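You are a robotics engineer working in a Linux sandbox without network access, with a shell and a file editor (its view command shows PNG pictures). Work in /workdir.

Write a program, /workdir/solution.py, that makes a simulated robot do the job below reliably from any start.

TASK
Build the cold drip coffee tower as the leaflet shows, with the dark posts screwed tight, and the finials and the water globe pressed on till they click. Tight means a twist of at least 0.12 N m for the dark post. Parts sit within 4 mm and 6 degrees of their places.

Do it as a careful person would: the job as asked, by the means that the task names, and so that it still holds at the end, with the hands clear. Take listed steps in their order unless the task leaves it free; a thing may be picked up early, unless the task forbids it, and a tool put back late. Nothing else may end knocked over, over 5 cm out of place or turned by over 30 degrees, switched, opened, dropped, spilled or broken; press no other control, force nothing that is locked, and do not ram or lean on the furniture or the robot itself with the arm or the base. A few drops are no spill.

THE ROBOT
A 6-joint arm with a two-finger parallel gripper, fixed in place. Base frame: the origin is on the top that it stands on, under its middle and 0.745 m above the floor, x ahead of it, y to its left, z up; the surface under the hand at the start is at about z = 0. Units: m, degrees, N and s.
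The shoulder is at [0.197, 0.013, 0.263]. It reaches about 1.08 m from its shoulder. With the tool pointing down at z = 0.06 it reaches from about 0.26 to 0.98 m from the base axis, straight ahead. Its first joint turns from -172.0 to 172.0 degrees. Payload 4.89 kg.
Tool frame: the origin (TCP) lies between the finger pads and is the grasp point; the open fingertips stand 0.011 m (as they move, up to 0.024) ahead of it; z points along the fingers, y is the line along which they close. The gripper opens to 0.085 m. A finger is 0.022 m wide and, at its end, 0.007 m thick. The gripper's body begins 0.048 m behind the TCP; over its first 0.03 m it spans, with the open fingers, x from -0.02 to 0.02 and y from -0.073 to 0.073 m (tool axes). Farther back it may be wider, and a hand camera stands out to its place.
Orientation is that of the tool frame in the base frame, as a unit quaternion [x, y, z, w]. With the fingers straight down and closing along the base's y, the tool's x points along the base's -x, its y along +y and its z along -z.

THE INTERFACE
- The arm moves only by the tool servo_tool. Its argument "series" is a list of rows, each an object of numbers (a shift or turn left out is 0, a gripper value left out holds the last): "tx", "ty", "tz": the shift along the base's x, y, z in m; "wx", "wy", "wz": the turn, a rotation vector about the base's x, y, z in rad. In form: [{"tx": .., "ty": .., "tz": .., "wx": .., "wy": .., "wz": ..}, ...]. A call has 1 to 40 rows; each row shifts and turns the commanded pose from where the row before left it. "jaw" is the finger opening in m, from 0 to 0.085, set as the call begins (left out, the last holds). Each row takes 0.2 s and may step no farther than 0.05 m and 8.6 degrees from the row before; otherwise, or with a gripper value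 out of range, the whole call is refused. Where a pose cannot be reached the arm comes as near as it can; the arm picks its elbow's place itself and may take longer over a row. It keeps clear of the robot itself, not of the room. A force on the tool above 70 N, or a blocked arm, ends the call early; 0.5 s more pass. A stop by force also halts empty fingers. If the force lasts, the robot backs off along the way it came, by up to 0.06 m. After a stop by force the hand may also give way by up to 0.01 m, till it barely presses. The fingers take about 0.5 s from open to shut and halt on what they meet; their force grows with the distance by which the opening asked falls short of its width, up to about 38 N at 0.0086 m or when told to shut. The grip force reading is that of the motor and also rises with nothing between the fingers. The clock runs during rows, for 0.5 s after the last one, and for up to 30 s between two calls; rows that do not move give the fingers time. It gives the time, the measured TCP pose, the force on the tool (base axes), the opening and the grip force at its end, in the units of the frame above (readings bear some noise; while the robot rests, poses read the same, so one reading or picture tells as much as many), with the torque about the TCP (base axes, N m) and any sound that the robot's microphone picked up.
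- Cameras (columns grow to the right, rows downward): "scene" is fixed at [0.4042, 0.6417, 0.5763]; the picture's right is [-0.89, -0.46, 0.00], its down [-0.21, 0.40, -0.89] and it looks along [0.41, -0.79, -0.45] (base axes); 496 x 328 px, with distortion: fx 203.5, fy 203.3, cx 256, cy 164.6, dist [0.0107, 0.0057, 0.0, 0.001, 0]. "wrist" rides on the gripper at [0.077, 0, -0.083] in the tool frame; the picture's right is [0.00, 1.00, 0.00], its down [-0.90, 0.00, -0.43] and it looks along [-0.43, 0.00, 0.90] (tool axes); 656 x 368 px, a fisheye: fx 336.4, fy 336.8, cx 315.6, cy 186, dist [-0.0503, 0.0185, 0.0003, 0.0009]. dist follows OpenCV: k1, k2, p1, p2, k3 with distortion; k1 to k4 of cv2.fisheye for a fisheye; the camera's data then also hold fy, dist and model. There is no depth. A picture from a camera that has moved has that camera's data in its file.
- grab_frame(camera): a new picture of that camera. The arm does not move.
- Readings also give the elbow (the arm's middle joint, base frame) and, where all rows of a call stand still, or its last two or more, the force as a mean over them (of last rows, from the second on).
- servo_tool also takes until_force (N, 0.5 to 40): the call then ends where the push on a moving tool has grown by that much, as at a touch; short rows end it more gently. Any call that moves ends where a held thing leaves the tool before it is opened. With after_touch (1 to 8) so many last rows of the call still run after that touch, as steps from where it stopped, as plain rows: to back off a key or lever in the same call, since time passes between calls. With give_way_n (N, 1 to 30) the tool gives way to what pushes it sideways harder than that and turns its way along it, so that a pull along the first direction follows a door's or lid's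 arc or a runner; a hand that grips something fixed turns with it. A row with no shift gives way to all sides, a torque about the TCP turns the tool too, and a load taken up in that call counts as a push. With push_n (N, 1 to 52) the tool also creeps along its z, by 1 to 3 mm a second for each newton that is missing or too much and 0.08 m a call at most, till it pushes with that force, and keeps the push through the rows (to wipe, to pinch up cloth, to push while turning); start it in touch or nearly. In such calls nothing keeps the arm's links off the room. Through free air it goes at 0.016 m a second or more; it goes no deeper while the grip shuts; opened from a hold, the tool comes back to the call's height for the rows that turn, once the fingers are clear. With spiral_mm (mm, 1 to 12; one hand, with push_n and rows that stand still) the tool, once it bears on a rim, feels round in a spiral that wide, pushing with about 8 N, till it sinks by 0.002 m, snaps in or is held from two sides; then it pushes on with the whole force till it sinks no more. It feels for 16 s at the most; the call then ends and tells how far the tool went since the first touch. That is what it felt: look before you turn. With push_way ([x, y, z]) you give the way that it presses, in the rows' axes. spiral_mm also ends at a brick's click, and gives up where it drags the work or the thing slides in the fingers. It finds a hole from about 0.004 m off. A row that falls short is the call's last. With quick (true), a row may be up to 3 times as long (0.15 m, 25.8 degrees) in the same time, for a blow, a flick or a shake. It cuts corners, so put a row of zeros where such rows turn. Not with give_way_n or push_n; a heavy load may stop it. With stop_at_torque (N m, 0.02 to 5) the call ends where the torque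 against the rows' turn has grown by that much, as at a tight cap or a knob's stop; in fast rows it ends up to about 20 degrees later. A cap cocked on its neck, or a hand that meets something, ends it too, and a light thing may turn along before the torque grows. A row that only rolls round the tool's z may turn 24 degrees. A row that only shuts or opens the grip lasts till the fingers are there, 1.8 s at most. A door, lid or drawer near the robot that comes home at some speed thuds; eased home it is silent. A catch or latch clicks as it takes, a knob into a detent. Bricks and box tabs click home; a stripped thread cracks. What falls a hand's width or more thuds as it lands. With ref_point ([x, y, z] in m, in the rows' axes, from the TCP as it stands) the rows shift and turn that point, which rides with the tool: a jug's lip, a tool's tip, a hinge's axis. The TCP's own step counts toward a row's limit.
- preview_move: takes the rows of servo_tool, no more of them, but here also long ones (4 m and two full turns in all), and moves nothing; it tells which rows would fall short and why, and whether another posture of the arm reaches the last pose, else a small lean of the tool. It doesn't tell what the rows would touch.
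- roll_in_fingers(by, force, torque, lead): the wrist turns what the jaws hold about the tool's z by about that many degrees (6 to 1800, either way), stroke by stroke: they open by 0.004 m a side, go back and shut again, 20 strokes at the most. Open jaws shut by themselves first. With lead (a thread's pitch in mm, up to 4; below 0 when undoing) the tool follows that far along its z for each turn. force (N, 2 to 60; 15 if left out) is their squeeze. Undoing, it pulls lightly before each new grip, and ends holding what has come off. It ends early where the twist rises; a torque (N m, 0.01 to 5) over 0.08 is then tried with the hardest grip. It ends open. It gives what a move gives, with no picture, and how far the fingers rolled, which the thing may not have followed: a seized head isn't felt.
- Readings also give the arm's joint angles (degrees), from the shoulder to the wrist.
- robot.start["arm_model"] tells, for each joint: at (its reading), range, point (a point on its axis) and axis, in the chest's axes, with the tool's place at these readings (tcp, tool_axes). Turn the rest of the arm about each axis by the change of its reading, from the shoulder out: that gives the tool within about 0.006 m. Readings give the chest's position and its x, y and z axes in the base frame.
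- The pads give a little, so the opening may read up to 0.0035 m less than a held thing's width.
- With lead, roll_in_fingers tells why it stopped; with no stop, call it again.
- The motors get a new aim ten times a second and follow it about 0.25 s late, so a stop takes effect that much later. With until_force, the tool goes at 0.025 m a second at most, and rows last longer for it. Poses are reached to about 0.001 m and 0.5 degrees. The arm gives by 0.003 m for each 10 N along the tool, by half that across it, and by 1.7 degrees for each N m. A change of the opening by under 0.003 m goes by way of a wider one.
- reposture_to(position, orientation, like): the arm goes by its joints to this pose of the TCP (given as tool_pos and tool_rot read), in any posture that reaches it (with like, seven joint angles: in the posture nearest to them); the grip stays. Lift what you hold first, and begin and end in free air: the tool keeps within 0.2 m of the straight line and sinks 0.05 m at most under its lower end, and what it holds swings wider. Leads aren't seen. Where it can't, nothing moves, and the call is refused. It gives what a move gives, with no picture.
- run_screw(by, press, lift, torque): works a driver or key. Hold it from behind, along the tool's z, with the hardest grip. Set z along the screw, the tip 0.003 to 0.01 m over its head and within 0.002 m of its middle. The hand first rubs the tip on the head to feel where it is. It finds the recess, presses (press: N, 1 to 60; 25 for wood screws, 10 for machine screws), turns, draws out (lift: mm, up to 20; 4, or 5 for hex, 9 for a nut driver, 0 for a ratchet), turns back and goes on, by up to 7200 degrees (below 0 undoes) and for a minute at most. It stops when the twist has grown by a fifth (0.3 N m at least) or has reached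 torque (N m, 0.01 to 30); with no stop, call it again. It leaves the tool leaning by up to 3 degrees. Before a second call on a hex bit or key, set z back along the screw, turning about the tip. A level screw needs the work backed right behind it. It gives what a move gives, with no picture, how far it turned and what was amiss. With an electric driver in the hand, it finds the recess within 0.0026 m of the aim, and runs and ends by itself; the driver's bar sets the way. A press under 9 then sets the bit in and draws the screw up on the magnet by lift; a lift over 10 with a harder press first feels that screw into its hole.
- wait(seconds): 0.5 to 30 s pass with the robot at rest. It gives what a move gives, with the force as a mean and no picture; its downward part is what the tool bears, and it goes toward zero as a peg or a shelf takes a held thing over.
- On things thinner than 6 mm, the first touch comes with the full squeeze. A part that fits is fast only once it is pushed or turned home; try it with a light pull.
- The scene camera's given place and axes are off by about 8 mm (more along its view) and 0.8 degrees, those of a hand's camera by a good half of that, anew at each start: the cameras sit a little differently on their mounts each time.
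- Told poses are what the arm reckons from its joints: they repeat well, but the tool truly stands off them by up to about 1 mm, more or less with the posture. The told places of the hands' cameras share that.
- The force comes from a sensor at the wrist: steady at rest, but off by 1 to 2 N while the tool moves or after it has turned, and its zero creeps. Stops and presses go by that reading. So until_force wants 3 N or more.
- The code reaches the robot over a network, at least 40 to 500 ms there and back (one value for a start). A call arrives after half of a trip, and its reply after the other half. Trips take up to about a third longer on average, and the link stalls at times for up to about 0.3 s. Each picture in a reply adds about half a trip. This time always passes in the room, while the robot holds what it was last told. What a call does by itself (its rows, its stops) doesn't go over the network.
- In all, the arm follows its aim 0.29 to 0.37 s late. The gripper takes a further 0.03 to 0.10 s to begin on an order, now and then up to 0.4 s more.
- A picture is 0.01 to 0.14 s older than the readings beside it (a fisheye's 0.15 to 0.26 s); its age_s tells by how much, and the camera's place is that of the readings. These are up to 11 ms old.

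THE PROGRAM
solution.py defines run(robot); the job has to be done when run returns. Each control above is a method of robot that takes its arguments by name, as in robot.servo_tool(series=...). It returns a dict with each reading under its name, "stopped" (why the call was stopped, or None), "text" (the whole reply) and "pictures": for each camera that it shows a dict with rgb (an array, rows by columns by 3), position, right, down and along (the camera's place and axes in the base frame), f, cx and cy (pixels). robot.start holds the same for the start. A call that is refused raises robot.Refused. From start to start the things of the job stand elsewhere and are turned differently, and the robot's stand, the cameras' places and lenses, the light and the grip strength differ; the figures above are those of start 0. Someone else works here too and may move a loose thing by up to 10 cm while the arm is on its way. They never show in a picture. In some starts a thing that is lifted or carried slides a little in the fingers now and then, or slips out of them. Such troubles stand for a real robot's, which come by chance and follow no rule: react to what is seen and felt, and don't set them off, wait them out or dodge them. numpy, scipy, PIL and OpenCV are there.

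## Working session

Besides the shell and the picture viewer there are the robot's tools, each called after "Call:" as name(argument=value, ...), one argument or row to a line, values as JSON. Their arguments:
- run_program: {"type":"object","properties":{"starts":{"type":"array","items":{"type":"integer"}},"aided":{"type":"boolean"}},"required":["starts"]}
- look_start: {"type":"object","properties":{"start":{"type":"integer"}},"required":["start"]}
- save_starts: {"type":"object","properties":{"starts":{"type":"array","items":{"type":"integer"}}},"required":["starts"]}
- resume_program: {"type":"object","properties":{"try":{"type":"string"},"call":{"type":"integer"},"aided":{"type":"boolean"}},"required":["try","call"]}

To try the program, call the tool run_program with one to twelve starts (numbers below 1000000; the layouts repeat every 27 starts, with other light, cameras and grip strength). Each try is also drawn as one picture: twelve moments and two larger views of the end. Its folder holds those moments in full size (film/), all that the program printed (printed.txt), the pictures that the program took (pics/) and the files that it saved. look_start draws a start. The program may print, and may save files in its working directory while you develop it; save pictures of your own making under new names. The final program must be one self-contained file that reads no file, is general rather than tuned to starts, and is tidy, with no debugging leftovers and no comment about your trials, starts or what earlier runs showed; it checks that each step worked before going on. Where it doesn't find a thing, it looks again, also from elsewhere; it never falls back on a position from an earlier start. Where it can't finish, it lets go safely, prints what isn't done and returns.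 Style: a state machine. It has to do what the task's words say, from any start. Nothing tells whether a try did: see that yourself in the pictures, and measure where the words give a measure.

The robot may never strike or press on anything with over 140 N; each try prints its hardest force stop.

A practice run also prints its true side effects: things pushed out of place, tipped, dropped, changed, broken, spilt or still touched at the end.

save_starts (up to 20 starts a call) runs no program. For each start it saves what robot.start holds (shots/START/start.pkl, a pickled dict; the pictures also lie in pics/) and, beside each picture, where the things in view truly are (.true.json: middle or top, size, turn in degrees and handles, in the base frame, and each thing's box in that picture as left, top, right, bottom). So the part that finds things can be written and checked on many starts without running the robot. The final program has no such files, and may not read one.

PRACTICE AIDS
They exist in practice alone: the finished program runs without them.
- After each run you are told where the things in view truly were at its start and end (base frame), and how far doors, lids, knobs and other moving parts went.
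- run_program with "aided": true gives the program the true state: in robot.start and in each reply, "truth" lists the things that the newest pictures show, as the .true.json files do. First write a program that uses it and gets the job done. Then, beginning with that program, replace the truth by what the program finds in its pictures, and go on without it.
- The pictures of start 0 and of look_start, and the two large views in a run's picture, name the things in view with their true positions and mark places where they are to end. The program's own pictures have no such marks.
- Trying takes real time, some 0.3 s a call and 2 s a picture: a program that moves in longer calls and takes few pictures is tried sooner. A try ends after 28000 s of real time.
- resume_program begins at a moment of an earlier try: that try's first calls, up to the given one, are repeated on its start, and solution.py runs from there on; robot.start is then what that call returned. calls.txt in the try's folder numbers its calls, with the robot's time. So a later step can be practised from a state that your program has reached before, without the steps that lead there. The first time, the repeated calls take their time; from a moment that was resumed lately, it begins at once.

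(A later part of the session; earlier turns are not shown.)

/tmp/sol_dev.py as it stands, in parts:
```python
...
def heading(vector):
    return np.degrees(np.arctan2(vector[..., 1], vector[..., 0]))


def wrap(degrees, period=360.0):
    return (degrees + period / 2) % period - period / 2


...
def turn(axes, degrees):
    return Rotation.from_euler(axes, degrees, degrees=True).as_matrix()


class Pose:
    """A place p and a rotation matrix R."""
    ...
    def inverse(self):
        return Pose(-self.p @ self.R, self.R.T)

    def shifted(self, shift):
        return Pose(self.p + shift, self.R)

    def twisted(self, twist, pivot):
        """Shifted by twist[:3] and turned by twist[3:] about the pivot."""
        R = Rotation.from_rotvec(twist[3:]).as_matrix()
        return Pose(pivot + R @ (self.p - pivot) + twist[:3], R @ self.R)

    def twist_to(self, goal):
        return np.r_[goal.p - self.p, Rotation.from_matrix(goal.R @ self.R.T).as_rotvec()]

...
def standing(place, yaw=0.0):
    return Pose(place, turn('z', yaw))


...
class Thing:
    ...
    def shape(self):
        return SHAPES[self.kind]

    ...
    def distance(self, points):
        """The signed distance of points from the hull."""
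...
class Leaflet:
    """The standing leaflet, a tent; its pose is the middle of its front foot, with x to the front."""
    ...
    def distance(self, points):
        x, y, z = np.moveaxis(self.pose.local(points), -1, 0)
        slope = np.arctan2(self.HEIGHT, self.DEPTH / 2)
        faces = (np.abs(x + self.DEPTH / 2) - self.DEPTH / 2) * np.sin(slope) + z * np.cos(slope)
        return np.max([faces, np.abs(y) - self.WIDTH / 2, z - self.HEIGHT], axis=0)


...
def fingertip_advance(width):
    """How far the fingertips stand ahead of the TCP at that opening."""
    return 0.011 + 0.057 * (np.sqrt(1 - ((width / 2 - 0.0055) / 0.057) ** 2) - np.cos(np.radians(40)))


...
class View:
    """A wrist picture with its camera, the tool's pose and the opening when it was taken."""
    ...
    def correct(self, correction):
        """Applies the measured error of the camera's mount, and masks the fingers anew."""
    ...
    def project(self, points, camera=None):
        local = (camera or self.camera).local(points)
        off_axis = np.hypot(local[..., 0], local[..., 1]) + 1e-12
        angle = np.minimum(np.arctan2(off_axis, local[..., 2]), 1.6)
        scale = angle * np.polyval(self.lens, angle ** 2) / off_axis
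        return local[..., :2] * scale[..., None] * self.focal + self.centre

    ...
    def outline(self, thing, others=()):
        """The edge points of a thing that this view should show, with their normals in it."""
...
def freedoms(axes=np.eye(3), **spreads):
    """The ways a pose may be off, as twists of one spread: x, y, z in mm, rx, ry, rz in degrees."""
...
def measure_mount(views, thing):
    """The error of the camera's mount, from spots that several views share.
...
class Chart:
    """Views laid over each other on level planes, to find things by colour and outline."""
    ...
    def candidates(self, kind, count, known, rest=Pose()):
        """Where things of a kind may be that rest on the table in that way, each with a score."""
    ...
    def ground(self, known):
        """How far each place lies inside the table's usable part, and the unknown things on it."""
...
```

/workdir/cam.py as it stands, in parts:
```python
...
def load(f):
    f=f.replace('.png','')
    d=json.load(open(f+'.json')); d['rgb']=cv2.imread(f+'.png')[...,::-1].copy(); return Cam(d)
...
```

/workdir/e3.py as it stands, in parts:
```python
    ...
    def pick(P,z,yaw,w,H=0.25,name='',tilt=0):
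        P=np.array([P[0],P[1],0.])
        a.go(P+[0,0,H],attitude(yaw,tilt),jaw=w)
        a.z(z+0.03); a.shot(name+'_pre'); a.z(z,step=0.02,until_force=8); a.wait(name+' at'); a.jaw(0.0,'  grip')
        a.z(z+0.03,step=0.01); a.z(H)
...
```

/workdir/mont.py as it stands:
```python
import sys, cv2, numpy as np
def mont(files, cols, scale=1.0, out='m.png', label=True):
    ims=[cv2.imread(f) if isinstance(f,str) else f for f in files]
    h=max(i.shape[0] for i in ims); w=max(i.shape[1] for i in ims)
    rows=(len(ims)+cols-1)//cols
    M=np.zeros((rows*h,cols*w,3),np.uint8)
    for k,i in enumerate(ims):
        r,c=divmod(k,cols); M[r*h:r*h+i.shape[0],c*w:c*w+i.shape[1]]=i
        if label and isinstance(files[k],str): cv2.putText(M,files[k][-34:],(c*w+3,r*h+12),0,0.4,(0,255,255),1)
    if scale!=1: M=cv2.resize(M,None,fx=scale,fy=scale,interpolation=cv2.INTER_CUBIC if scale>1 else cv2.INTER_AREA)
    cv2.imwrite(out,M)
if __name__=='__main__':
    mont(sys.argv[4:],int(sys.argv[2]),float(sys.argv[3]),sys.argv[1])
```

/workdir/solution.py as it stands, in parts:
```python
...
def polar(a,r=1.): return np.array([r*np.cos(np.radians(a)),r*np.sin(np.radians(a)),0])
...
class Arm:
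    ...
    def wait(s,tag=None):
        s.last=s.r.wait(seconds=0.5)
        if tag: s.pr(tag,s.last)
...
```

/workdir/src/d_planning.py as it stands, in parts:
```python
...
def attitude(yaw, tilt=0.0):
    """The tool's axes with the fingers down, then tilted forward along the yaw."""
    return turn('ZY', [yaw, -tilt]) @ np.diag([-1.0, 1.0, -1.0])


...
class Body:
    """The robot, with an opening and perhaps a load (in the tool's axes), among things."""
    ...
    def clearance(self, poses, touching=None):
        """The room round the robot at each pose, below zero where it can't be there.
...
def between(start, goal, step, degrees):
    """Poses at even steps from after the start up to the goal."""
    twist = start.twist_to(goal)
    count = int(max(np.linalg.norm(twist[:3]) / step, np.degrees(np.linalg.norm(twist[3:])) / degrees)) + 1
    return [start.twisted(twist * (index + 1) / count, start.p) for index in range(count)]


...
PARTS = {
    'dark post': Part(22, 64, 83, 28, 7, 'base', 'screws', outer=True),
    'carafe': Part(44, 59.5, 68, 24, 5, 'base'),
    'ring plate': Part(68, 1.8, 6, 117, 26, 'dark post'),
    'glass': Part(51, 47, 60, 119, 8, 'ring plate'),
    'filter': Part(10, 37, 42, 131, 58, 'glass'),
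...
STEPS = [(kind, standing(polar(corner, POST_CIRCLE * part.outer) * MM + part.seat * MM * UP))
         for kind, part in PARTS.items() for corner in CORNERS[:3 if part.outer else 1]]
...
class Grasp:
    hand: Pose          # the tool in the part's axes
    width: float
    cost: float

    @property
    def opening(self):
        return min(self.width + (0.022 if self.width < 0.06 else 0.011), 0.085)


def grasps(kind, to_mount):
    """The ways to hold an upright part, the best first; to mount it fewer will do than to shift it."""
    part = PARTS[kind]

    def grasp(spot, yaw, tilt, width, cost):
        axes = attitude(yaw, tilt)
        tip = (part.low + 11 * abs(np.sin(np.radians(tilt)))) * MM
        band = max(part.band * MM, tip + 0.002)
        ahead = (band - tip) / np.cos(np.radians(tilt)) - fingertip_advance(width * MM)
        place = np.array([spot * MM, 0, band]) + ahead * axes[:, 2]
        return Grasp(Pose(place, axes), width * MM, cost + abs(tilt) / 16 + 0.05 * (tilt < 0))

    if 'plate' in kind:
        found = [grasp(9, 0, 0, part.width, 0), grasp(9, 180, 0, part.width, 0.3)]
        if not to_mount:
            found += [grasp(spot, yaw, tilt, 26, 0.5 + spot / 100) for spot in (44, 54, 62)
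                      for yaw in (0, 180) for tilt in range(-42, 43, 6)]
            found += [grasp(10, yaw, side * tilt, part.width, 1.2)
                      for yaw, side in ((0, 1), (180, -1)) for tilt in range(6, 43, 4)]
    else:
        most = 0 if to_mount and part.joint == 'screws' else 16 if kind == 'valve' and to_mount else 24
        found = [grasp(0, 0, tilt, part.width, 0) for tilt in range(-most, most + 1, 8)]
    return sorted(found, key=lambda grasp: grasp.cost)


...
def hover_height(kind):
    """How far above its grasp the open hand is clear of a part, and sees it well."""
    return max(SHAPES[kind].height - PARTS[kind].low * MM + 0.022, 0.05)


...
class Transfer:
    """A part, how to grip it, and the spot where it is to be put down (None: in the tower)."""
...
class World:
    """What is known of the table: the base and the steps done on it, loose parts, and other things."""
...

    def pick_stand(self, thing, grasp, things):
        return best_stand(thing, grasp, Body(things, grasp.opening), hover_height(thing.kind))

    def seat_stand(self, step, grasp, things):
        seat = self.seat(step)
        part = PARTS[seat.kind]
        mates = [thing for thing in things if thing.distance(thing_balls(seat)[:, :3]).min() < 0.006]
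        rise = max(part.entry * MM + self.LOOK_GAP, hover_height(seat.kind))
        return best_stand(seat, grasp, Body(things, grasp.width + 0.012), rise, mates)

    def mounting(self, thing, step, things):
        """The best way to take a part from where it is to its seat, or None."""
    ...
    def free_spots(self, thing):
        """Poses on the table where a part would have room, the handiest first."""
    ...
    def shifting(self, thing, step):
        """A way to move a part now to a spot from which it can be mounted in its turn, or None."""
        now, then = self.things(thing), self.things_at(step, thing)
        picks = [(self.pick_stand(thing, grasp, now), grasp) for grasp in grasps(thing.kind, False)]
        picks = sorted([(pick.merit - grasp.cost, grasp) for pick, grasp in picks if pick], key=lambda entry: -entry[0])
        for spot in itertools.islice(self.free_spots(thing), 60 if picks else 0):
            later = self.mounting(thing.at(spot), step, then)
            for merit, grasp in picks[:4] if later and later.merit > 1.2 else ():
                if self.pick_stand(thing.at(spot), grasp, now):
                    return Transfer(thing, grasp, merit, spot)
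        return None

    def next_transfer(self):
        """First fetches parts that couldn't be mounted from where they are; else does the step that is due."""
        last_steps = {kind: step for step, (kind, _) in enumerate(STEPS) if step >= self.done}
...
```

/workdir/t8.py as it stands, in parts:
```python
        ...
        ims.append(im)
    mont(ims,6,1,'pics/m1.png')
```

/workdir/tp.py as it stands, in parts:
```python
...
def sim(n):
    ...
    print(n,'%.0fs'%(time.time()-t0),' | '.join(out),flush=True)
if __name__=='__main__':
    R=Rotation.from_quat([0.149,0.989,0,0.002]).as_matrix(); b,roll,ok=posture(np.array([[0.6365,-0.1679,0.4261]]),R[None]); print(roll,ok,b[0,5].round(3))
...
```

```bash
cd /workdir; python - <<'E'
s=open('src/d_planning.py').read()
s=s.replace("""    def grasp(spot, yaw, tilt, width, cost):
        axes = attitude(yaw, tilt)
""","""    def grasp(spot, yaw, tilt, width, cost, skew=0):
        axes = attitude(yaw + skew, tilt)
""")
s=s.replace("cost + abs(tilt) / 16 + 0.05 * (tilt < 0))","cost + abs(tilt) / 16 + 0.05 * (tilt < 0) + abs(skew) / 10, skew)")
s=s.replace("""    cost: float

    @property
    def opening(self):
        return min(self.width + (0.022 if self.width < 0.06 else 0.011), 0.085)
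""","""    cost: float = 0.0
    skew: float = 0.0   # the closing fingers turn the part by so many degrees

    @property
    def opening(self):
        return self.width + (0.022 if self.width < 0.06 else 0.011) + abs(self.skew) * 0.7 * MM
""")
s=s.replace("""            found += [grasp(10, yaw, side * tilt, part.width, 1.2)
                      for yaw, side in ((0, 1), (180, -1)) for tilt in range(6, 43, 4)]
""","""            found += [grasp(58, yaw, tilt, 26, 1, skew) for skew in (-24, -12, 12, 24)
                      for yaw in (0, 180) for tilt in (-36, -30, -24, 24, 30, 36)]
""")
s=s.replace("""        picks = sorted([(pick.merit - grasp.cost, grasp) for pick, grasp in picks if pick], key=lambda entry: -entry[0])
        for spot in itertools.islice(self.free_spots(thing), 60 if picks else 0):
            later = self.mounting(thing.at(spot), step, then)
            for merit, grasp in picks[:4] if later and later.merit > 1.2 else ():
                if self.pick_stand(thing.at(spot), grasp, now):
                    return Transfer(thing, grasp, merit, spot)
        return None
""","""        picks = sorted([(pick.merit - grasp.cost, grasp) for pick, grasp in picks if pick], key=lambda entry: -entry[0])
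        best = None
        for spot in itertools.islice(self.free_spots(thing), 50 if picks else 0):
            later = self.mounting(thing.at(spot), step, then)
            for merit, grasp in picks[:4] if later else ():
                put = self.pick_stand(thing.at(spot), grasp, now)
                if put and (best is None or merit + put.merit + later.merit > best.merit + 0.15):
                    best = Transfer(thing, grasp, merit + put.merit + later.merit, spot)
        return best
""")
open('src/d_planning.py','w').write(s)
E
cat > src/e_arm.py <<'E'


# ---------------------------------------------------------------- moving the arm

class Setback(Exception):
    """Something went wrong that calls for a fresh look at the table."""


class Arm:
    """The robot's controls, with its last readings and the pose that it is commanded to."""

    def __init__(self, robot):
        self.robot = robot
        self.mount = Pose()
        self.sounds = []
        self.note(robot.start)
        self.aim = self.pose

    def note(self, reply):
        """Takes in a reply's readings; returns why the call stopped early, if it did."""
        self.pose = Pose(reply['tool_pos'], Rotation.from_quat(reply['tool_rot']).as_matrix())
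        self.width = reply['width']
        self.sounds.append(str(reply.get('heard')))
        return reply['stopped']

    def rest(self):
        self.note(self.robot.wait(seconds=0.5))

    def move(self, goal, step, **options):
        """Goes straight to the goal in rows of at most that step; returns why it stopped early, if it did."""
        count = len(between(self.aim, goal, step, 7))
        row = dict(zip(('tx', 'ty', 'tz', 'wx', 'wy', 'wz'), map(float, self.aim.twist_to(goal) / count)))
        for sent in range(0, count, 39):
            rows = [row] * min(39, count - sent) + [{'tx': 0.0}] * (count - sent <= 39)
            stopped = self.note(self.robot.servo_tool(series=rows, **options))
            if stopped:
                self.rest()
                self.aim = self.pose
                return stopped
        miss = goal.twist_to(self.pose)
        self.aim = goal.twisted(0.3 * miss, goal.p)
        if np.linalg.norm(miss[:3]) > 0.006 and not options:
            self.aim = self.pose
            return 'it fell short'
        return None

    def go(self, goal, step=0.04):
        """A move through free air."""
        stopped = self.move(goal, step)
        if stopped:
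            raise Setback(f'a move was stopped: {stopped}')

    def settle(self, goal):
        """A move through free air, corrected till the tool is right over the goal."""
        for _ in range(3):
            self.go(goal, 0.015)
            if np.linalg.norm((self.pose.p - goal.p)[:2]) < 0.5 * MM:
                return
            self.aim = self.pose

    def feel(self, goal, force, step=0.002):
        """Moves till the goal or a touch of that force; returns how far above the goal it ended."""
        self.move(goal, step, until_force=force)
        return self.pose.p[2] - goal.p[2]

    def set_jaw(self, opening):
        self.note(self.robot.servo_tool(series=[{'tx': 0.0}] * 3, jaw=float(min(opening, 0.085))))

    def screw(self, degrees, torque):
        """Rolls the held thing; returns whether the torque was reached, and how far the fingers rolled."""
        reply = self.robot.roll_in_fingers(by=degrees, force=30, torque=torque, lead=float(np.sign(degrees)))
        stopped = self.note(reply)
        self.aim = self.pose
        return 'torque asked' in str(stopped), abs(reply.get('fingers rolled', 0))

    def look(self):
        self.rest()
        return View(self.robot.grab_frame(camera='wrist')['pictures']['wrist'], self.width, self.mount)
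E
cat > src/f_job.py <<'E'


# ---------------------------------------------------------------- the job

class State(Enum):
    SURVEY = auto()
    CALIBRATE = auto()
    CHART = auto()
    CHOOSE = auto()
    APPROACH = auto()
    GRASP = auto()
    CARRY = auto()
    SET_DOWN = auto()
    AIM = auto()
    INSERT = auto()
    SCREW = auto()
    RELEASE = auto()
    CHECK = auto()
    RECOVER = auto()
    LEAVE = auto()
    DONE = auto()


def survey_poses(attempt):
    """Poses along the table, which runs aslant in front of the robot; each attempt has others."""
    across, height, yaw, tilt = [(0.39, 0.37, -135, -10), (0.3, 0.37, -45, -15), (0.5, 0.33, -100, -10)][attempt % 3]
    return [Pose(polar(-45, along) + polar(45, across) + height * UP, attitude(yaw, tilt))
            for along in (0.14, 0.29, 0.44, 0.59, 0.74)]


def calibration_poses(base):
    return [Pose(base.pose.p - polar(yaw, back) + height * UP, attitude(yaw, tilt)) for yaw, tilt, height, back in
            ((-160, 0, 0.2, 0), (-115, 22, 0.2, 0.06), (-70, 0, 0.17, -0.01), (10, 0, 0.29, 0.02), (70, 0, 0.19, 0))]


class TowerJob:
    """The state machine: each state is a method that returns the next state."""
    MOST_SETBACKS = 25
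    TIGHT = 0.2
    SEARCH = [np.zeros(3)] + [polar(angle + 30 * ring, ring * 1.2 * MM)
                              for ring in (1, 2) for angle in range(0, 360, 60 // ring)]

    def __init__(self, robot):
        self.robot = robot
        self.arm = Arm(robot)
        self.world = World()
        self.floor = 0.3
        self.views = []
        self.looks_in_vain = 0
        self.setbacks = 0
        self.transfer = None
        self.stand = None
        self.load = None

    def run(self):
        state = State.SURVEY
        while state is not State.DONE:
            try:
                state = getattr(self, state.name.lower())()
            except (Setback, self.robot.Refused) as trouble:
                print(f'{state.name}: {trouble}')
                self.setbacks += 1
                state = State.DONE if state is State.LEAVE else State.RECOVER
        if self.world.done < len(STEPS):
            print('Not done:', ', '.join(kind for kind, _ in STEPS[self.world.done:]))
        else:
            print('The tower is built.')

    # ---- helpers

    @property
    def part(self):
        return PARTS[self.transfer.thing.kind]

    def body(self):
        return Body(self.world.things(), self.arm.width, self.load, self.floor)

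    def travel(self, goal):
        route = self.body().route(self.arm.aim, goal)
        if route is None:
            raise Setback('there is no clear way')
        for pose in route:
            self.arm.go(pose, 0.03 if self.load else 0.04)
            self.check_grip()

    def check_grip(self):
        if self.load and self.arm.width < self.transfer.grasp.width - 0.005:
            kind, self.load = self.load.kind, None
            raise Setback(f'the {kind} is not in the fingers')

    def look_from(self, poses):
        """A view from each pose, or from above it where things are in the way."""
        views = []
        for pose in poses:
            column = [pose.shifted(rise * UP) for rise in (0, 0.03, 0.06, 0.1)]
            clear = np.flatnonzero(self.body().clearance(column) > 0.015)
            if len(clear):
                self.travel(column[clear[0]])
                views.append(self.arm.look())
        return views

    def held(self, view):
        return self.load.at(view.tool @ self.load.pose)

    # ---- states

    def survey(self):
        self.views = self.look_from(survey_poses(self.looks_in_vain))
        return State.CHART if self.world.base else State.CALIBRATE

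    def calibrate(self):
        chart = Chart(self.views)
        leaflet = chart.leaflet()
        base = max(chart.candidates('base', 1, []), key=lambda thing: thing.score, default=None)
        if leaflet is None or base is None or base.score < 0.5:
            return self.not_found('base and its leaflet')
        self.world.others, self.floor = [leaflet], 0.13
        close = self.look_from(calibration_poses(base))
        self.arm.mount = measure_mount(self.views + close, base)
        for view in self.views + close:
            view.correct(self.arm.mount)
        self.world.base = base.at(fit([base], close, freedoms(x=4, y=4)).motion @ base.pose)
        self.world.base.pose = fit([self.world.base], close, freedoms(x=1, y=1, rz=24)).motion @ self.world.base.pose
        return State.CHART

    def chart(self):
        if not self.world.update(self.views, self.load):
            return self.not_found('tower')
        self.floor = 0.0
        return State.CARRY if self.load else State.CHOOSE

    def not_found(self, what):
        self.looks_in_vain += 1
        print(f'Looking again for the {what}')
        return State.SURVEY if self.looks_in_vain < 4 else State.LEAVE

    def choose(self):
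        if self.world.done == len(STEPS):
            return State.LEAVE
        self.transfer = self.world.next_transfer()
        if self.transfer is None:
            return self.not_found(f'{STEPS[self.world.done][0]}, or a way to grip it')
        self.looks_in_vain = 0
        return State.APPROACH

    def approach(self):
        thing, grasp = self.transfer.thing, self.transfer.grasp
        self.stand = self.world.pick_stand(thing, grasp, self.world.things(thing)).tool
        self.arm.set_jaw(grasp.opening)
        self.travel(self.stand.shifted(hover_height(thing.kind) * UP))
        twists = freedoms(x=2.5, y=2.5, **({'rz': 2} if thing.shape.symmetry else {}))
        found = fit([thing], [self.arm.look()], twists, self.world.things())
        if found.score < 0.4:
            raise Setback(f'the {thing.kind} is not where it was')
        thing.pose, self.stand = found.motion @ thing.pose, found.motion @ self.stand
        return State.GRASP

    def grasp(self):
        thing, grasp = self.transfer.thing, self.transfer.grasp
        self.arm.go(self.stand.shifted(hover_height(thing.kind) * UP - 0.012 * UP))
        if self.arm.feel(self.stand, 6, 0.005) > 0.002:
            raise Setback(f'the fingers met something on their way to the {thing.kind}')
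        self.arm.set_jaw(0)
        if abs(self.arm.width - grasp.width) > 0.004:
            self.arm.set_jaw(grasp.opening)
            raise Setback(f'the fingers did not close on the {thing.kind} as they should')
        view = self.arm.look()
        pivot = view.tool((0, 0, fingertip_advance(grasp.width)))
        thing.pose = thing.pose.twisted(np.r_[0, 0, 0, 0, 0, np.radians(grasp.skew)], pivot)
        spread = 1 + abs(grasp.skew) / 4
        twists = freedoms(x=spread, y=spread, **({'rz': spread} if thing.shape.symmetry else {}))
        found = fit([thing], [view], twists, self.world.things(), pivot)
        self.load = thing.at(view.tool.inverse() @ found.motion @ thing.pose)
        self.world.loose.remove(thing)
        return State.CARRY

    def carry(self):
        grasp, things = Grasp(self.load.pose.inverse(), self.transfer.grasp.width), self.world.things()
        if self.transfer.spot:
            stand, gap = self.world.pick_stand(self.load.at(self.transfer.spot), grasp, things), 0
        else:
            stand, gap = self.world.seat_stand(self.world.done, grasp, things), self.part.entry * MM
        if stand is None:
            raise Setback(f'there is no room to put the {self.load.kind} down')
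        self.stand = stand.tool
        self.travel(self.stand.shifted((gap + World.LOOK_GAP) * UP))
        return State.SET_DOWN if self.transfer.spot else State.AIM

    def set_down(self):
        self.arm.feel(self.stand.shifted(-0.004 * UP), 4)
        return State.RELEASE

    def aim(self):
        view = self.arm.look()
        axes = turn('z', heading(view.tool.R[:, 1]) - 90)
        found = fit([self.held(view)], [view], freedoms(axes, x=0.5, y=0.5, z=0.5))
        seat = self.world.find_seat(view, self.held(view))
        if seat is None:
            raise Setback('the tower is not where it was')
        held = self.held(view)
        spare = wrap(held.pose.yaw - seat.yaw, held.shape.symmetry) if held.shape.symmetry else 0
        self.stand = standing(seat.p, held.pose.yaw - spare) @ self.load.pose.inverse()
        return State.INSERT

    def insert(self):
        entry = self.part.entry * MM
        for offset in self.SEARCH:
            home = self.stand.shifted(offset)
            self.arm.settle(home.shifted((entry + 0.003) * UP))
            self.arm.sounds.clear()
            short = self.arm.feel(home.shifted(-0.003 * UP), 5) - 0.003
            self.check_grip()
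            if short < entry - 0.0025 and (short > 0.0015 or self.part.joint == 'clicks'):
                short = self.arm.feel(home.shifted(-0.012 * UP), 18 if self.part.joint == 'clicks' else 10) - 0.012
            if short < 0.0025 and (self.part.joint != 'clicks' or 'snap' in ' '.join(self.arm.sounds)):
                return State.SCREW if self.part.joint == 'screws' else State.RELEASE
            self.arm.go(home.shifted((entry + 0.003) * UP), 0.01)
        raise Setback(f'the {self.load.kind} does not go in')

    def screw(self):
        self.load = None
        for _ in range(3):
            tight, _ = self.arm.screw(1800, self.TIGHT)
            if tight:
                return State.RELEASE
        raise Setback('the post does not get tight')

    def release(self):
        thing = self.transfer.thing
        if self.load:
            thing.pose = self.arm.pose @ self.load.pose
            self.arm.set_jaw(self.arm.width + (0.006 if thing.kind == 'filter' else 0.012))
            self.load = None
        self.arm.go(self.arm.aim.shifted(0.02 * UP), 0.008)
        self.arm.go(self.arm.aim.shifted((hover_height(thing.kind) - 0.02) * UP), 0.02)
        return State.CHECK

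    def check(self):
        thing, view = self.transfer.thing, self.arm.look()
        if self.transfer.spot:
            thing.pose = standing(thing.pose.p * [1, 1, 0], thing.pose.yaw)
            found = fit([thing], [view], freedoms(x=2, y=2), self.world.things())
            if found.score < 0.4:
                raise Setback(f'the {thing.kind} does not stand where it was put')
            self.world.loose.append(thing.at(found.motion @ thing.pose))
        else:
            self.world.done += 1
            self.world.follow_tower([view])
            tower = self.world.tower()
            found = fit(tower[-1:], [view], freedoms(x=1, y=1, z=1), tower)
        return State.CHOOSE

    def recover(self):
        if self.setbacks > self.MOST_SETBACKS:
            return State.LEAVE
        self.check_grip()
        return State.SURVEY

    def leave(self):
        self.arm.go(self.body().column(self.arm.aim)[:4][-1])
        return State.DONE


def run(robot):
    TowerJob(robot).run()
E
python - <<'E'
s=open('/workdir/src/d_planning.py').read()
s=s.replace('''    def pick_stand(self, thing, grasp, things):''','''    def follow_tower(self, views, spread=2):
        """Corrects the base's pose by the tower's solid parts; returns whether they showed there."""
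        tower = self.tower()
        found = fit([thing for thing in tower if not thing.shape.clear], views,
                    freedoms(x=spread, y=spread, rz=spread), tower + self.loose, self.base.pose.p)
        if found.score > 0.35:
            self.base.pose = found.motion @ self.base.pose
        return found.score > 0.35

    def find_seat(self, view, held):
        """The pose of the seat that is due, by the parts it lies on; None if the tower isn't there."""
        self.loose.append(held)
        shown = self.follow_tower([view])
        self.loose.remove(held)
        seat, things = self.seat(self.done), self.tower() + [held]
        mates = [thing for thing in things if thing.kind == PARTS[seat.kind].mate]
        mates = [mate for mate in mates if mate.distance(seat.pose.p) < 0.003] or mates
        twists = freedoms(x=0.7, y=0.7, **({'rz': 0.7} if len(mates) > 1 or mates[0].shape.symmetry else {}))
        return fit(mates, [view], twists, things, seat.pose.p).motion @ seat.pose if shown else None

    def update(self, views, load):
        """Finds the tower, the parts still needed and whatever else is about; returns whether the tower showed."""
        chart = Chart(views)
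        if not self.follow_tower(views, 3):
            return False
        known = self.tower() + [chart.leaflet() or self.others[0]]
        wanted = [kind for kind, _ in STEPS[self.done:]] + ['rack', 'block']
        if load:
            wanted.remove(load.kind)
        large = [kind for kind in wanted if SHAPES[kind].symmetry or kind == 'block']
        known += chart.choose(large, known)
        known += chart.choose([kind for kind in wanted if kind not in large], known)
        self.ground, unknown = chart.ground(known)
        found = known[self.done + 1:]
        self.loose = [thing for thing in found if thing.kind in PARTS]
        self.others = [thing for thing in found if thing.kind not in PARTS] + unknown
        return True

    def pick_stand(self, thing, grasp, things):''',1)
open('/workdir/src/d_planning.py','w').write(s)
E
cat > src/x_debug.py <<'E'


# ================= development only
import pickle, time, traceback
_NAMES={'tower base':'base','coffee carafe':'carafe','wide ring plate':'ring plate','grounds glass':'glass','ceramic filter':'filter','drip dish':'dish','drip valve':'valve','globe lid':'lid','brass finial':'finial','water globe':'globe'}
_D=dict(n=0,state='',calls=0,truth=None,job=None,quiet=False,time=0)
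def _r(a,k=1): return '['+' '.join('%.*f'%(k,x) for x in np.ravel(a))+']'
class _Robot:
    def __init__(s,r): s.r=r; s.start=r.start; s.Refused=r.Refused
    def __getattr__(s,name):
        def call(**k):
            rep=getattr(s.r,name)(**k); _D['calls']+=1
            if name=='grab_frame': _D['truth']=rep.get('truth'); _D['pic']=rep['pictures'][k['camera']]
            else:
                _D['time']=rep['time']
                if rep.get('heard') or (rep['stopped'] and 'force on the tool ch' not in rep['stopped']): print('   !',name,rep.get('heard'),rep['stopped'],rep.get('fingers rolled',''),rep['force'],rep['width'])
                _D['rep']=rep
            return rep
        return call
_look=Arm.look
def _look2(s):
    v=_look(s); _D['n']+=1; j=_D['job']; v.n=_D['n']
    pic=dict(_D['pic']); pic['rgb']=None
    pickle.dump(dict(pic=pic,width=s.width,mount=(s.mount.p,s.mount.R),truth=_D['truth'],state=_D['state'],done=j.world.done,calls=_D['calls'],
      things=[(t.kind,t.pose.p,t.pose.R) for t in j.world.things()],load=j.load and (j.load.kind,j.load.pose.p,j.load.pose.R),
      target=j.transfer and (j.transfer.thing.kind,j.transfer.thing.pose.p,j.transfer.thing.pose.R),png=cv2.imencode('.png',v.rgb)[1]),open('v%03d.pkl'%_D['n'],'wb'))
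    return v
Arm.look=_look2
_fit=fit
def fit(things,views,twists,others=(),pivot=None):
    f=_fit(things,views,twists,others,pivot)
    if _D['state'] not in ('CHART','CALIBRATE') or things[0].kind=='base' and _D['state']=='CHART':
        t=things[-1]; p=t.middle if pivot is None else pivot; ax=turn('z',heading(views[0].tool.R[:,1])-90)
        rv=np.degrees(Rotation.from_matrix(f.motion.R).as_rotvec())
        tr=[x for x in _D['truth'] or [] if _NAMES.get(x['name'],x['name'])==things[0].kind and 'plate' not in things[0].kind]; e=''
        if tr:
            m=f.motion(things[0].middle); d=min((m-x['centre'] for x in tr),key=np.linalg.norm)
            if np.linalg.norm(d)<.02: e='err'+_r(d*1000)
        print('    fit v%d %s x%d dof%d score %.2f n%d d%s r%s %s'%(views[0].n,things[0].kind,len(things),len(twists),f.score,f.points,_r((f.motion(p)-p)@ax*1000),_r(rv@ax),e))
    return f
_feel=Arm.feel
def _feel2(s,goal,force,step=0.002):
    e0=s.pose.p-goal.p; r=_feel(s,goal,force,step); print('    feel',force,'from',_r(e0*1000),'to',_r((s.pose.p-goal.p)*1000),'F',_D['rep']['force'],'w',s.width); return r
Arm.feel=_feel2
def _wrap(name):
    f=getattr(TowerJob,name.lower())
    def g(s):
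        _D['state']=name; _D['job']=s; t=s.transfer
        if name=='APPROACH': print('== step',s.world.done,t.thing.kind,_r(t.thing.pose.p,3),'tilt %.0f skew %.0f'%(np.degrees(np.arctan2(-t.grasp.hand.R[2,0],-t.grasp.hand.R[2,2])),t.grasp.skew),'spot '+_r(t.spot.p,3) if t.spot else '','call',_D['calls'],'t',_D['time'])
        elif name in('SURVEY','RECOVER','LEAVE','AIM'): print('  ',name,'call',_D['calls'],'t',_D['time'])
        r=f(s)
        if name=='CHART': print('   found',len(s.world.loose),'of',len(STEPS)-s.world.done,[(t.kind,round(t.score,2)) for t in s.world.loose+s.world.others[1:] if t.score<.92],'mount',_r(s.arm.mount.p*1000))
        if name=='GRASP': print('    gripped',s.arm.width,_D['rep']['finger_force'],'load',_r(s.load.pose.p*1000))
        return r
    setattr(TowerJob,name.lower(),g)
for _s in State:
    if _s is not State.DONE: _wrap(_s.name)
def run(robot):
    t=time.time()
    try: TowerJob(_Robot(robot)).run()
    except Exception: print(traceback.format_exc())
    print('real time %.0f cpu %.0f calls %d'%(time.time()-t,time.process_time(),_D['calls']))
E
cat > build.sh <<'E'
#!/bin/bash
# ./build.sh [final]
cd /workdir
if [ "$1" = final ]; then cat src/[a-w]_*.py > solution.py; else cat src/[a-x]_*.py $1 > solution.py; fi
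python -c "import ast;ast.parse(open('solution.py').read())" && wc -l solution.py
E
chmod +x build.sh; ./build.sh; timeout 200 python -c "
from tp import *
for n in (8,11,5,10): sim(n)"
```

```text
1494 solution.py
8 9s shift0 valve plate t-30 x69 m0.2/0.9->[0.47 0.27] | carafe t-8 m0.7/0.6 n4 | finial t16 m0.6/1.0 n4
11 9s shift0 valve plate t36 x69 m0.3/0.6->[0.48 0.25] | shift2 dark post t8 x-1 m0.8/1.0->[ 0.65 -0.32]
5 13s shift0 valve plate t24 x71 m0.7/0.7->[0.69 0.03] | shift0 valve t16 x-6 m1.0/0.9->[0.45 0.03] | shift2 dark post t16 x-2 m0.7/1.0->[ 0.69 -0.33] | pale post t8 m1.0/0.9 n3 | finial t-8 m1.0/1.0 n4 | globe t-8 m1.0/1.0 n4
10 11s shift0 valve plate t6 x46 m1.0/0.7->[ 0.86 -0.3 ] | shift0 valve t-0 x0 m0.8/1.0->[0.54 0.03] | finial t16 m0.6/1.0 n4 | globe t-8 m1.0/1.0 n4
```

Call:
run_program(
  starts=[1],
  aided=true,
)

```text
start 1: the program ran to its end; ended at 1074 s after 265 calls; force stops 0; side effects: none; picture: runs/018_start1/film.png
truly, at the start (base frame, m): tower base middle [0.605, -0.102, 0.018], turned 135.0 degrees; pale post middle [0.724, -0.379, 0.082], turned 135.0 degrees; pale post middle [0.682, -0.337, 0.082], turned 135.0 degrees; pale post middle [0.64, -0.294, 0.082], turned 135.0 degrees; coffee carafe middle [0.449, -0.013, 0.041], turned -127.0 degrees; wide ring plate middle [0.814, -0.148, 0.005], turned -43.0 degrees; grounds glass middle [0.473, -0.165, 0.035], turned -46.0 degrees; ceramic filter middle [0.432, 0.329, 0.025], turned 109.0 degrees; drip dish middle [0.521, 0.234, 0.009], turned -43.0 degrees; valve plate middle [0.995, -0.265, 0.005], turned -45.0 degrees; drip valve middle [0.856, -0.278, 0.026], turned 81.0 degrees; globe lid middle [0.39, 0.243, 0.016], turned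 118.0 degrees; dark post middle [0.767, -0.337, 0.079], turned 135.0 degrees; brass finial middle [0.571, 0.109, 0.013], turned -88.0 degrees; dark post middle [0.725, -0.294, 0.079], turned 135.0 degrees; brass finial middle [0.604, 0.065, 0.013], turned 58.0 degrees
truly, at the end (base frame, m): tower base middle [0.605, -0.102, 0.018], turned 135.0 degrees; pale post middle [0.724, -0.379, 0.082], turned 135.0 degrees; pale post middle [0.682, -0.337, 0.082], turned 135.0 degrees; pale post middle [0.64, -0.294, 0.082], turned 135.0 degrees; coffee carafe middle [0.449, -0.013, 0.041], turned -127.0 degrees; wide ring plate middle [0.814, -0.148, 0.005], turned -43.0 degrees; grounds glass middle [0.473, -0.165, 0.035], turned -46.0 degrees; ceramic filter middle [0.432, 0.329, 0.025], turned 109.0 degrees; drip dish middle [0.521, 0.234, 0.009], turned -43.0 degrees; valve plate middle [0.493, 0.09, 0.005], turned -130.0 degrees; drip valve middle [0.856, -0.278, 0.026], turned 81.0 degrees; globe lid middle [0.39, 0.243, 0.016], turned 118.0 degrees; dark post middle [0.63, 0.012, 0.034], turned 41.0 degrees; brass finial middle [0.571, 0.109, 0.013], turned -88.0 degrees; dark post middle [0.656, 0.021, 0.033], turned 14.0 degrees; brass finial middle [0.604, 0.065, 0.013], turned 59.0 degrees
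7 64.5] to [0.3 -0.7 0.6] F [0.0, 0.0, 0.4] w 0.0444
    fit v41 dark post x1 dof2 score 0.82 n156 d[0.0 0.2 0.0] r[0.0 0.0 0.0] err[-0.4 0.4 0.0]
    gripped 0.0228 36.2 load [0.9 -0.3 88.8]
   AIM call 163 t 685.6
    fit v42 dark post x1 dof3 score 0.80 n155 d[-0.0 -0.1 0.2] r[0.0 0.0 0.0] err[-1.2 -0.8 0.3]
    fit v42 base x1 dof3 score 0.79 n516 d[0.5 -1.2 0.0] r[0.0 0.0 -0.0] err[-1.3 -0.7 -3.5]
    fit v42 base x1 dof3 score 0.79 n516 d[0.0 -0.0 0.0] r[0.0 0.0 0.0] err[-1.3 -0.7 -3.5]
    feel 5 from [-0.3 0.2 13.4] to [0.2 -0.2 0.1] F [0.2, -0.6, -0.5] w 0.0228
SCREW: the post does not get tight
   RECOVER call 170 t 875.7
   SURVEY call 170 t 875.7
    fit v43 base x1 dof3 score 0.60 n3060 d[-1.0 -0.5 0.0] r[0.0 0.0 -0.5] err[-1.0 0.4 -3.5]
   found 13 of 18 [('finial', 0.92)] mount [-1.4 -0.1 4.4]
Looking again for the dark post, or a way to grip it
   SURVEY call 185 t 897.8
    fit v48 base x1 dof3 score 0.64 n1930 d[-0.3 0.1 0.0] r[0.0 0.0 -0.0] err[-1.2 0.7 -3.5]
   found 14 of 18 [('pale post', 0.9), ('valve', 0.86), ('carafe', 0.86)] mount [-1.4 -0.1 4.4]
== step 0 valve [0.643 -0.037 0.000] tilt -0 skew 0 spot [0.300 0.265 0.000] call 200 t 929.9
    fit v53 valve x1 dof2 score 0.21 n98 d[1.2 -1.1 0.0] r[0.0 0.0 0.0] 
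APPROACH: the valve is not where it was
   RECOVER call 204 t 945.5
   SURVEY call 204 t 945.5
    fit v54 base x1 dof3 score 0.63 n2952 d[0.1 0.4 0.0] r[0.0 0.0 0.3] err[-1.0 0.4 -3.5]
   found 15 of 18 [('finial', 0.89)] mount [-1.4 -0.1 4.4]
Looking again for the dark post, or a way to grip it
   SURVEY call 219 t 970.1
    fit v59 base x1 dof3 score 0.66 n2165 d[-0.4 -0.0 0.0] r[0.0 0.0 -0.2] err[-1.2 0.6 -3.5]
   found 14 of 18 [('pale post', 0.88), ('carafe', 0.87)] mount [-1.4 -0.1 4.4]
Looking again for the dark post, or a way to grip it
   SURVEY call 234 t 1000.7
    fit v64 base x1 dof3 score 0.65 n2082 d[0.3 -0.3 0.0] r[0.0 0.0 -0.7] err[-1.6 0.4 -3.5]
   found 8 of 18 [('valve', 0.84), ('lid', 0.83)] mount [-1.4 -0.1 4.4]
Looking again for the dark post, or a way to grip it
   SURVEY call 249 t 1030.2
    fit v69 base x1 dof3 score 0.60 n3080 d[-0.4 0.3 0.0] r[0.0 0.0 0.8] err[-1.1 0.5 -3.5]
   found 13 of 18 [] mount [-1.4 -0.1 4.4]
Looking again for the dark post, or a way to grip it
   LEAVE call 264 t 1060.3
Not done: dark post, dark post, dark post, carafe, ring plate, glass, filter, dish, pale post, pale post, pale post, valve plate, finial, finial, finial, valve, globe, lid
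real time 699 cpu 98 calls 265
```

```bash
cd /workdir; head -70 runs/018_start1/printed.txt | cut -c1-220; sed -n 50,75p runs/018_start1/calls.txt | cut -c1-200
```

```text
   SURVEY call 0 t 0
    fit v1 base x1 dof3 score 0.65 n3088 d[-0.3 -0.4 0.0] r[0.0 0.0 1.0] err[-1.0 0.4 -3.5]
   found 18 of 18 [] mount [-1.4 -0.1 4.4]
== step 0 valve plate [0.984 -0.276 0.000] tilt -0 skew 0 spot [0.480 0.100 0.000] call 31 t 52.3
    fit v11 valve plate x1 dof3 score 0.90 n245 d[-1.0 -0.7 0.0] r[0.0 0.0 -0.1] 
    feel 6 from [0.0 0.1 38.1] to [-0.2 0.3 -0.5] F [-0.9, 0.3, -0.2] w 0.048
    fit v12 valve plate x1 dof3 score 0.90 n84 d[1.2 -0.5 0.0] r[0.0 0.0 -0.1] 
    gripped 0.0261 36.1 load [-54.7 -0.5 24.7]
    feel 4 from [0.8 0.0 25.6] to [0.4 0.0 4.5] F [0.4, 0.2, 0.0] w 0.0261
    fit v13 valve plate x1 dof2 score 0.89 n198 d[0.1 -0.8 0.0] r[0.0 0.0 0.0] 
== step 0 dark post [0.682 -0.251 0.020] tilt -0 skew 0  call 51 t 102.1
    fit v14 dark post x1 dof2 score 0.78 n212 d[-0.6 -1.2 0.0] r[0.0 0.0 0.0] 
    feel 6 from [-0.1 0.7 63.9] to [0.1 0.5 0.2] F [0.4, 0.3, -0.2] w 0.0441
    fit v15 dark post x1 dof2 score 0.81 n141 d[0.2 0.4 0.0] r[0.0 0.0 0.0] 
    gripped 0.0219 36.1 load [-0.7 -0.3 88.1]
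   AIM call 63 t 127.5
    fit v16 dark post x1 dof3 score 0.79 n139 d[-0.0 -0.1 0.3] r[0.0 0.0 0.0] 
    fit v16 base x1 dof3 score 0.79 n518 d[0.2 -0.8 0.0] r[0.0 0.0 -0.1] err[-1.1 -0.3 -3.5]
    fit v16 base x1 dof3 score 0.79 n518 d[0.0 -0.0 0.0] r[0.0 0.0 -0.0] err[-1.1 -0.3 -3.5]
    feel 5 from [-0.1 0.2 13.0] to [0.1 0.1 0.1] F [-0.3, -0.6, -1.1] w 0.0219
SCREW: the post does not get tight
   RECOVER call 70 t 317.7
   SURVEY call 70 t 317.7
    fit v17 base x1 dof3 score 0.65 n3060 d[-0.6 -0.6 0.0] r[0.0 0.0 -0.2] err[-1.0 0.5 -3.5]
   found 12 of 18 [('dark post', 0.8), ('pale post', 0.77)] mount [-1.4 -0.1 4.4]
Looking again for the dark post, or a way to grip it
   SURVEY call 85 t 340.0
    fit v22 base x1 dof3 score 0.67 n1913 d[-0.3 -0.0 0.0] r[0.0 0.0 0.3] err[-1.3 0.7 -3.5]
   found 16 of 18 [('pale post', 0.81)] mount [-1.4 -0.1 4.4]
== step 0 dark post [0.724 -0.294 0.020] tilt -0 skew 0  call 100 t 372.7
    fit v27 dark post x1 dof2 score 0.77 n206 d[0.3 -0.1 0.0] r[0.0 0.0 0.0] err[-1.1 -0.4 0.0]
    feel 6 from [-0.1 -0.1 63.6] to [0.2 -0.3 -0.1] F [-0.1, 0.5, -0.3] w 0.0441
    fit v28 dark post x1 dof2 score 0.70 n157 d[0.0 -0.6 0.0] r[0.0 0.0 0.0] err[-0.5 0.2 0.0]
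    gripped 0.0228 35.4 load [-0.1 -0.3 88.0]
   AIM call 112 t 403.4
    fit v29 dark post x1 dof3 score 0.77 n150 d[0.1 -0.2 0.3] r[0.0 0.0 0.0] err[-1.0 -0.8 0.0]
    fit v29 base x1 dof3 score 0.80 n519 d[0.6 -1.1 0.0] r[0.0 0.0 0.4] err[-1.1 -0.6 -3.5]
    fit v29 base x1 dof3 score 0.80 n519 d[-0.0 0.0 0.0] r[0.0 0.0 0.0] err[-1.1 -0.6 -3.5]
    feel 5 from [-0.2 0.5 13.6] to [-0.5 -1.0 0.1] F [0.1, 0.1, -0.9] w 0.0228
SCREW: the post does not get tight
   RECOVER call 121 t 597.4
   SURVEY call 121 t 597.4
    fit v30 base x1 dof3 score 0.62 n3061 d[-0.7 -0.5 0.0] r[0.0 0.0 -0.7] err[-0.9 0.3 -3.5]
   found 13 of 18 [('pale post', 0.79), ('dark post', 0.78), ('pale post', 0.75)] mount [-1.4 -0.1 4.4]
Looking again for the dark post, or a way to grip it
   SURVEY call 136 t 619.4
    fit v35 base x1 dof3 score 0.66 n1933 d[-0.6 -0.1 0.0] r[0.0 0.0 -0.1] err[-1.4 0.7 -3.5]
   found 15 of 18 [('carafe', 0.89), ('pale post', 0.84)] mount [-1.4 -0.1 4.4]
== step 0 dark post [0.766 -0.337 0.020] tilt -0 skew 0  call 151 t 652.7
    fit v40 dark post x1 dof2 score 0.79 n208 d[-0.3 0.3 0.0] r[0.0 0.0 0.0] err[-0.5 0.5 0.0]
    feel 6 from [0.0 -0.7 64.5] to [0.3 -0.7 0.6] F [0.0, 0.0, 0.4] w 0.0444
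    fit v41 dark post x1 dof2 score 0.82 n156 d[0.0 0.2 0.0] r[0.0 0.0 0.0] err[-0.4 0.4 0.0]
    gripped 0.0228 36.2 load [0.9 -0.3 88.8]
   AIM call 163 t 685.6
    fit v42 dark post x1 dof3 score 0.80 n155 d[-0.0 -0.1 0.2] r[0.0 0.0 0.0] err[-1.2 -0.8 0.3]
    fit v42 base x1 dof3 score 0.79 n516 d[0.5 -1.2 0.0] r[0.0 0.0 -0.0] err[-1.3 -0.7 -3.5]
    fit v42 base x1 dof3 score 0.79 n516 d[0.0 -0.0 0.0] r[0.0 0.0 0.0] err[-1.3 -0.7 -3.5]
    feel 5 from [-0.3 0.2 13.4] to [0.2 -0.2 0.1] F [0.2, -0.6, -0.5] w 0.0228
SCREW: the post does not get tight
   RECOVER call 170 t 875.7
   SURVEY call 170 t 875.7
    fit v43 base x1 dof3 score 0.60 n3060 d[-1.0 -0.5 0.0] r[0.0 0.0 -0.5] err[-1.0 0.4 -3.5]
   found 13 of 18 [('finial', 0.92)] mount [-1.4 -0.1 4.4]
Looking again for the dark post, or a way to grip it
   SURVEY call 185 t 897.8
    fit v48 base x1 dof3 score 0.64 n1930 d[-0.3 0.1 0.0] r[0.0 0.0 -0.0] err[-1.2 0.7 -3.5]
   found 14 of 18 [('pale post', 0.9), ('valve', 0.86), ('carafe', 0.86)] mount [-1.4 -0.1 4.4]
== step 0 valve [0.643 -0.037 0.000] tilt -0 skew 0 spot [0.300 0.265 0.000] call 200 t 929.9
    fit v53 valve x1 dof2 score 0.21 n98 d[1.2 -1.1 0.0] r[0.0 0.0 0.0] 
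APPROACH: the valve is not where it was
50 102.1 s wait
51 102.5 s grab_frame
52 105.4 s servo_tool
53 109.3 s servo_tool
54 111.4 s servo_tool
55 112.8 s wait
56 113.3 s grab_frame
57 115.0 s servo_tool
58 118.8 s servo_tool
59 120.7 s servo_tool
60 122.1 s wait
61 122.6 s grab_frame
62 124.8 s servo_tool
63 127.5 s servo_tool
64 129.0 s wait
65 129.5 s grab_frame
66 131.4 s servo_tool
67 134.0 s servo_tool
68 196.6 s roll_in_fingers
69 257.3 s roll_in_fingers
70 317.7 s roll_in_fingers
71 321.2 s servo_tool
72 322.6 s wait
73 323.2 s grab_frame
74 325.5 s servo_tool
75 326.9 s wait
```

View /workdir/runs/018_start1/film.png

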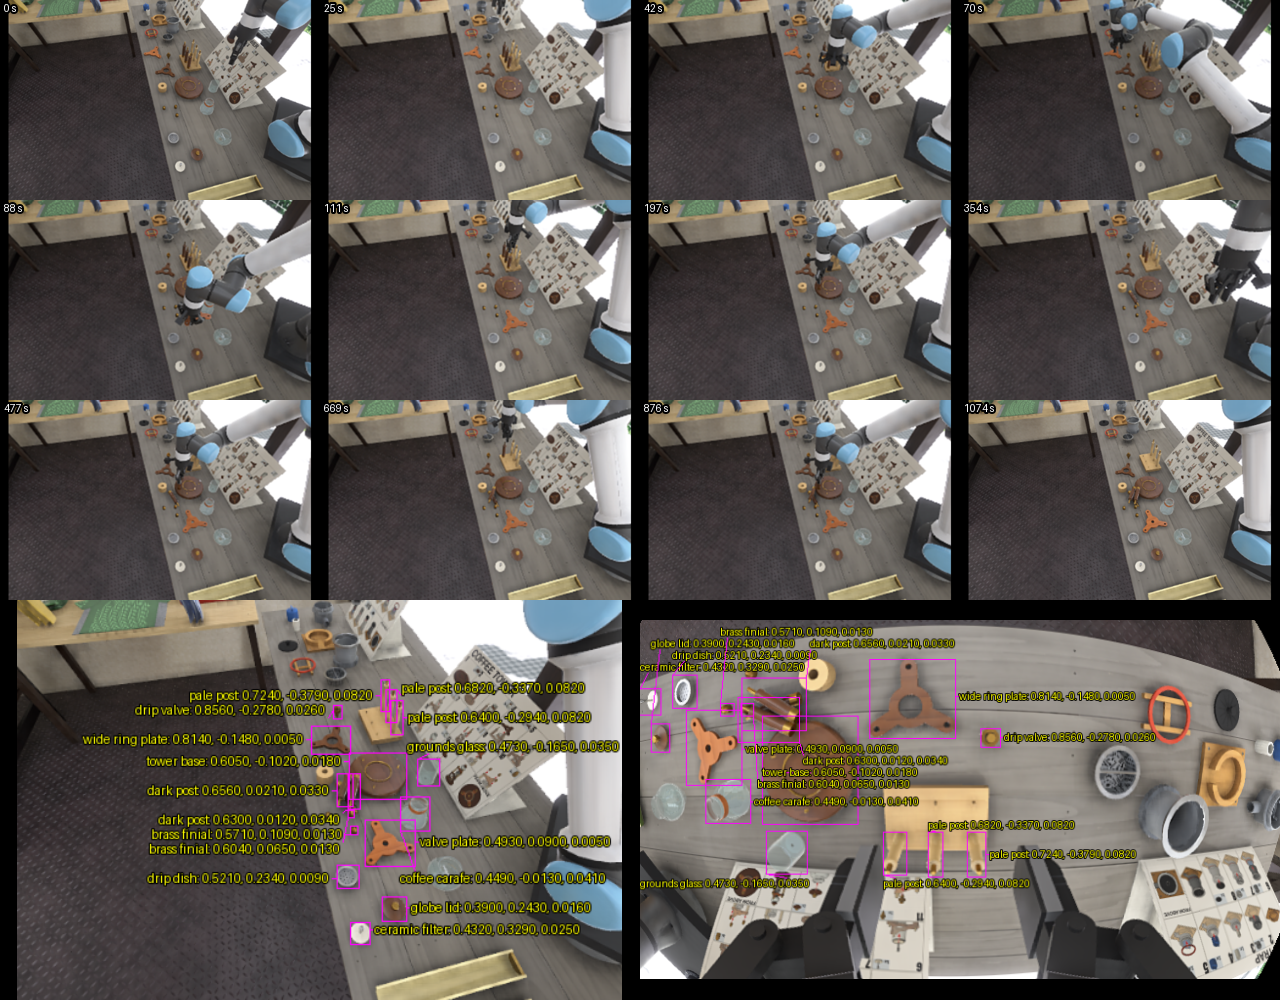

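```bash
cd /workdir; cat > vw.py <<'E'
from dev import *
import os
def rundir(r): return r if os.path.isdir(r) else sorted(glob.glob('runs/%s*'%r))[0]
def lv(run,n):
    d=pickle.load(open('%s/v%03d.pkl'%(rundir(run),n),'rb')); pic=d['pic']; pic['rgb']=cv2.imdecode(d['png'],1)
    v=View(pic,d['width'],Pose(*d['mount'])); v.d=d
    v.things=[Leaflet(Pose(p,R)) if k=='leaflet' else Thing(k,Pose(p,R)) for k,p,R in d['things']]
    v.load=d['load'] and Thing(d['load'][0],v.tool@Pose(*d['load'][1:]))
    v.target=d['target'] and Thing(d['target'][0],Pose(*d['target'][1:]))
    return v
def overlay(v,things=None,zoom=1.5,mask=False):
    th=[t for t in v.things if t.kind not in('leaflet','clutter')]+([v.load] if v.load else []) if things is None else things
    im=v.rgb[...,::-1].copy()
    if mask: im[v.free==0]=im[v.free==0]//2+np.array([60,0,0],np.uint8)
    im=cv2.resize(im,None,fx=zoom,fy=zoom,interpolation=cv2.INTER_CUBIC)
    for t in th:
        for u in v.project(v.outline(t,[o for o in th if o.kind!='rack'])[0]): cv2.circle(im,tuple(np.round(((u+.5)*zoom-.5)*8).astype(int)),5,(0,255,0),-1,cv2.LINE_AA,3)
    return im
if __name__=='__main__':
    # vw.py run n n n [z=zoom] [c=cols] [raw] [box=x0,y0,x1,y1]
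    o=dict(a.split('=') for a in sys.argv[2:] if '=' in a); z=float(o.get('z',1.3)); ims=[]
    for a in sys.argv[2:]:
        if a.isdigit():
            v=lv(sys.argv[1],int(a)); im=overlay(v,[] if 'raw' in sys.argv else None,z,'mask' in sys.argv)
            if 'box' in o: x0,y0,x1,y1=[int(int(x)*z) for x in o['box'].split(',')]; im=im[y0:y1,x0:x1].copy()
            cv2.putText(im,'%s %s'%(a,v.d['state']),(5,15),0,0.5,(0,255,255),1); ims.append(im)
    mont(ims,int(o.get('c',2)),1,'pics/m1.png')
E
python vw.py 018 15 16 z=2 box=130,0,520,368 mask; python -c "
from vw import *
v=lv('018',16); print(v.things[0].pose.p,v.things[0].pose.yaw,v.load.pose.p)"
```

```text
[ 0.60399617 -0.10155189  0.        ] 49.43943598361307 [ 0.64451406 -0.0524508   0.05668409]
```

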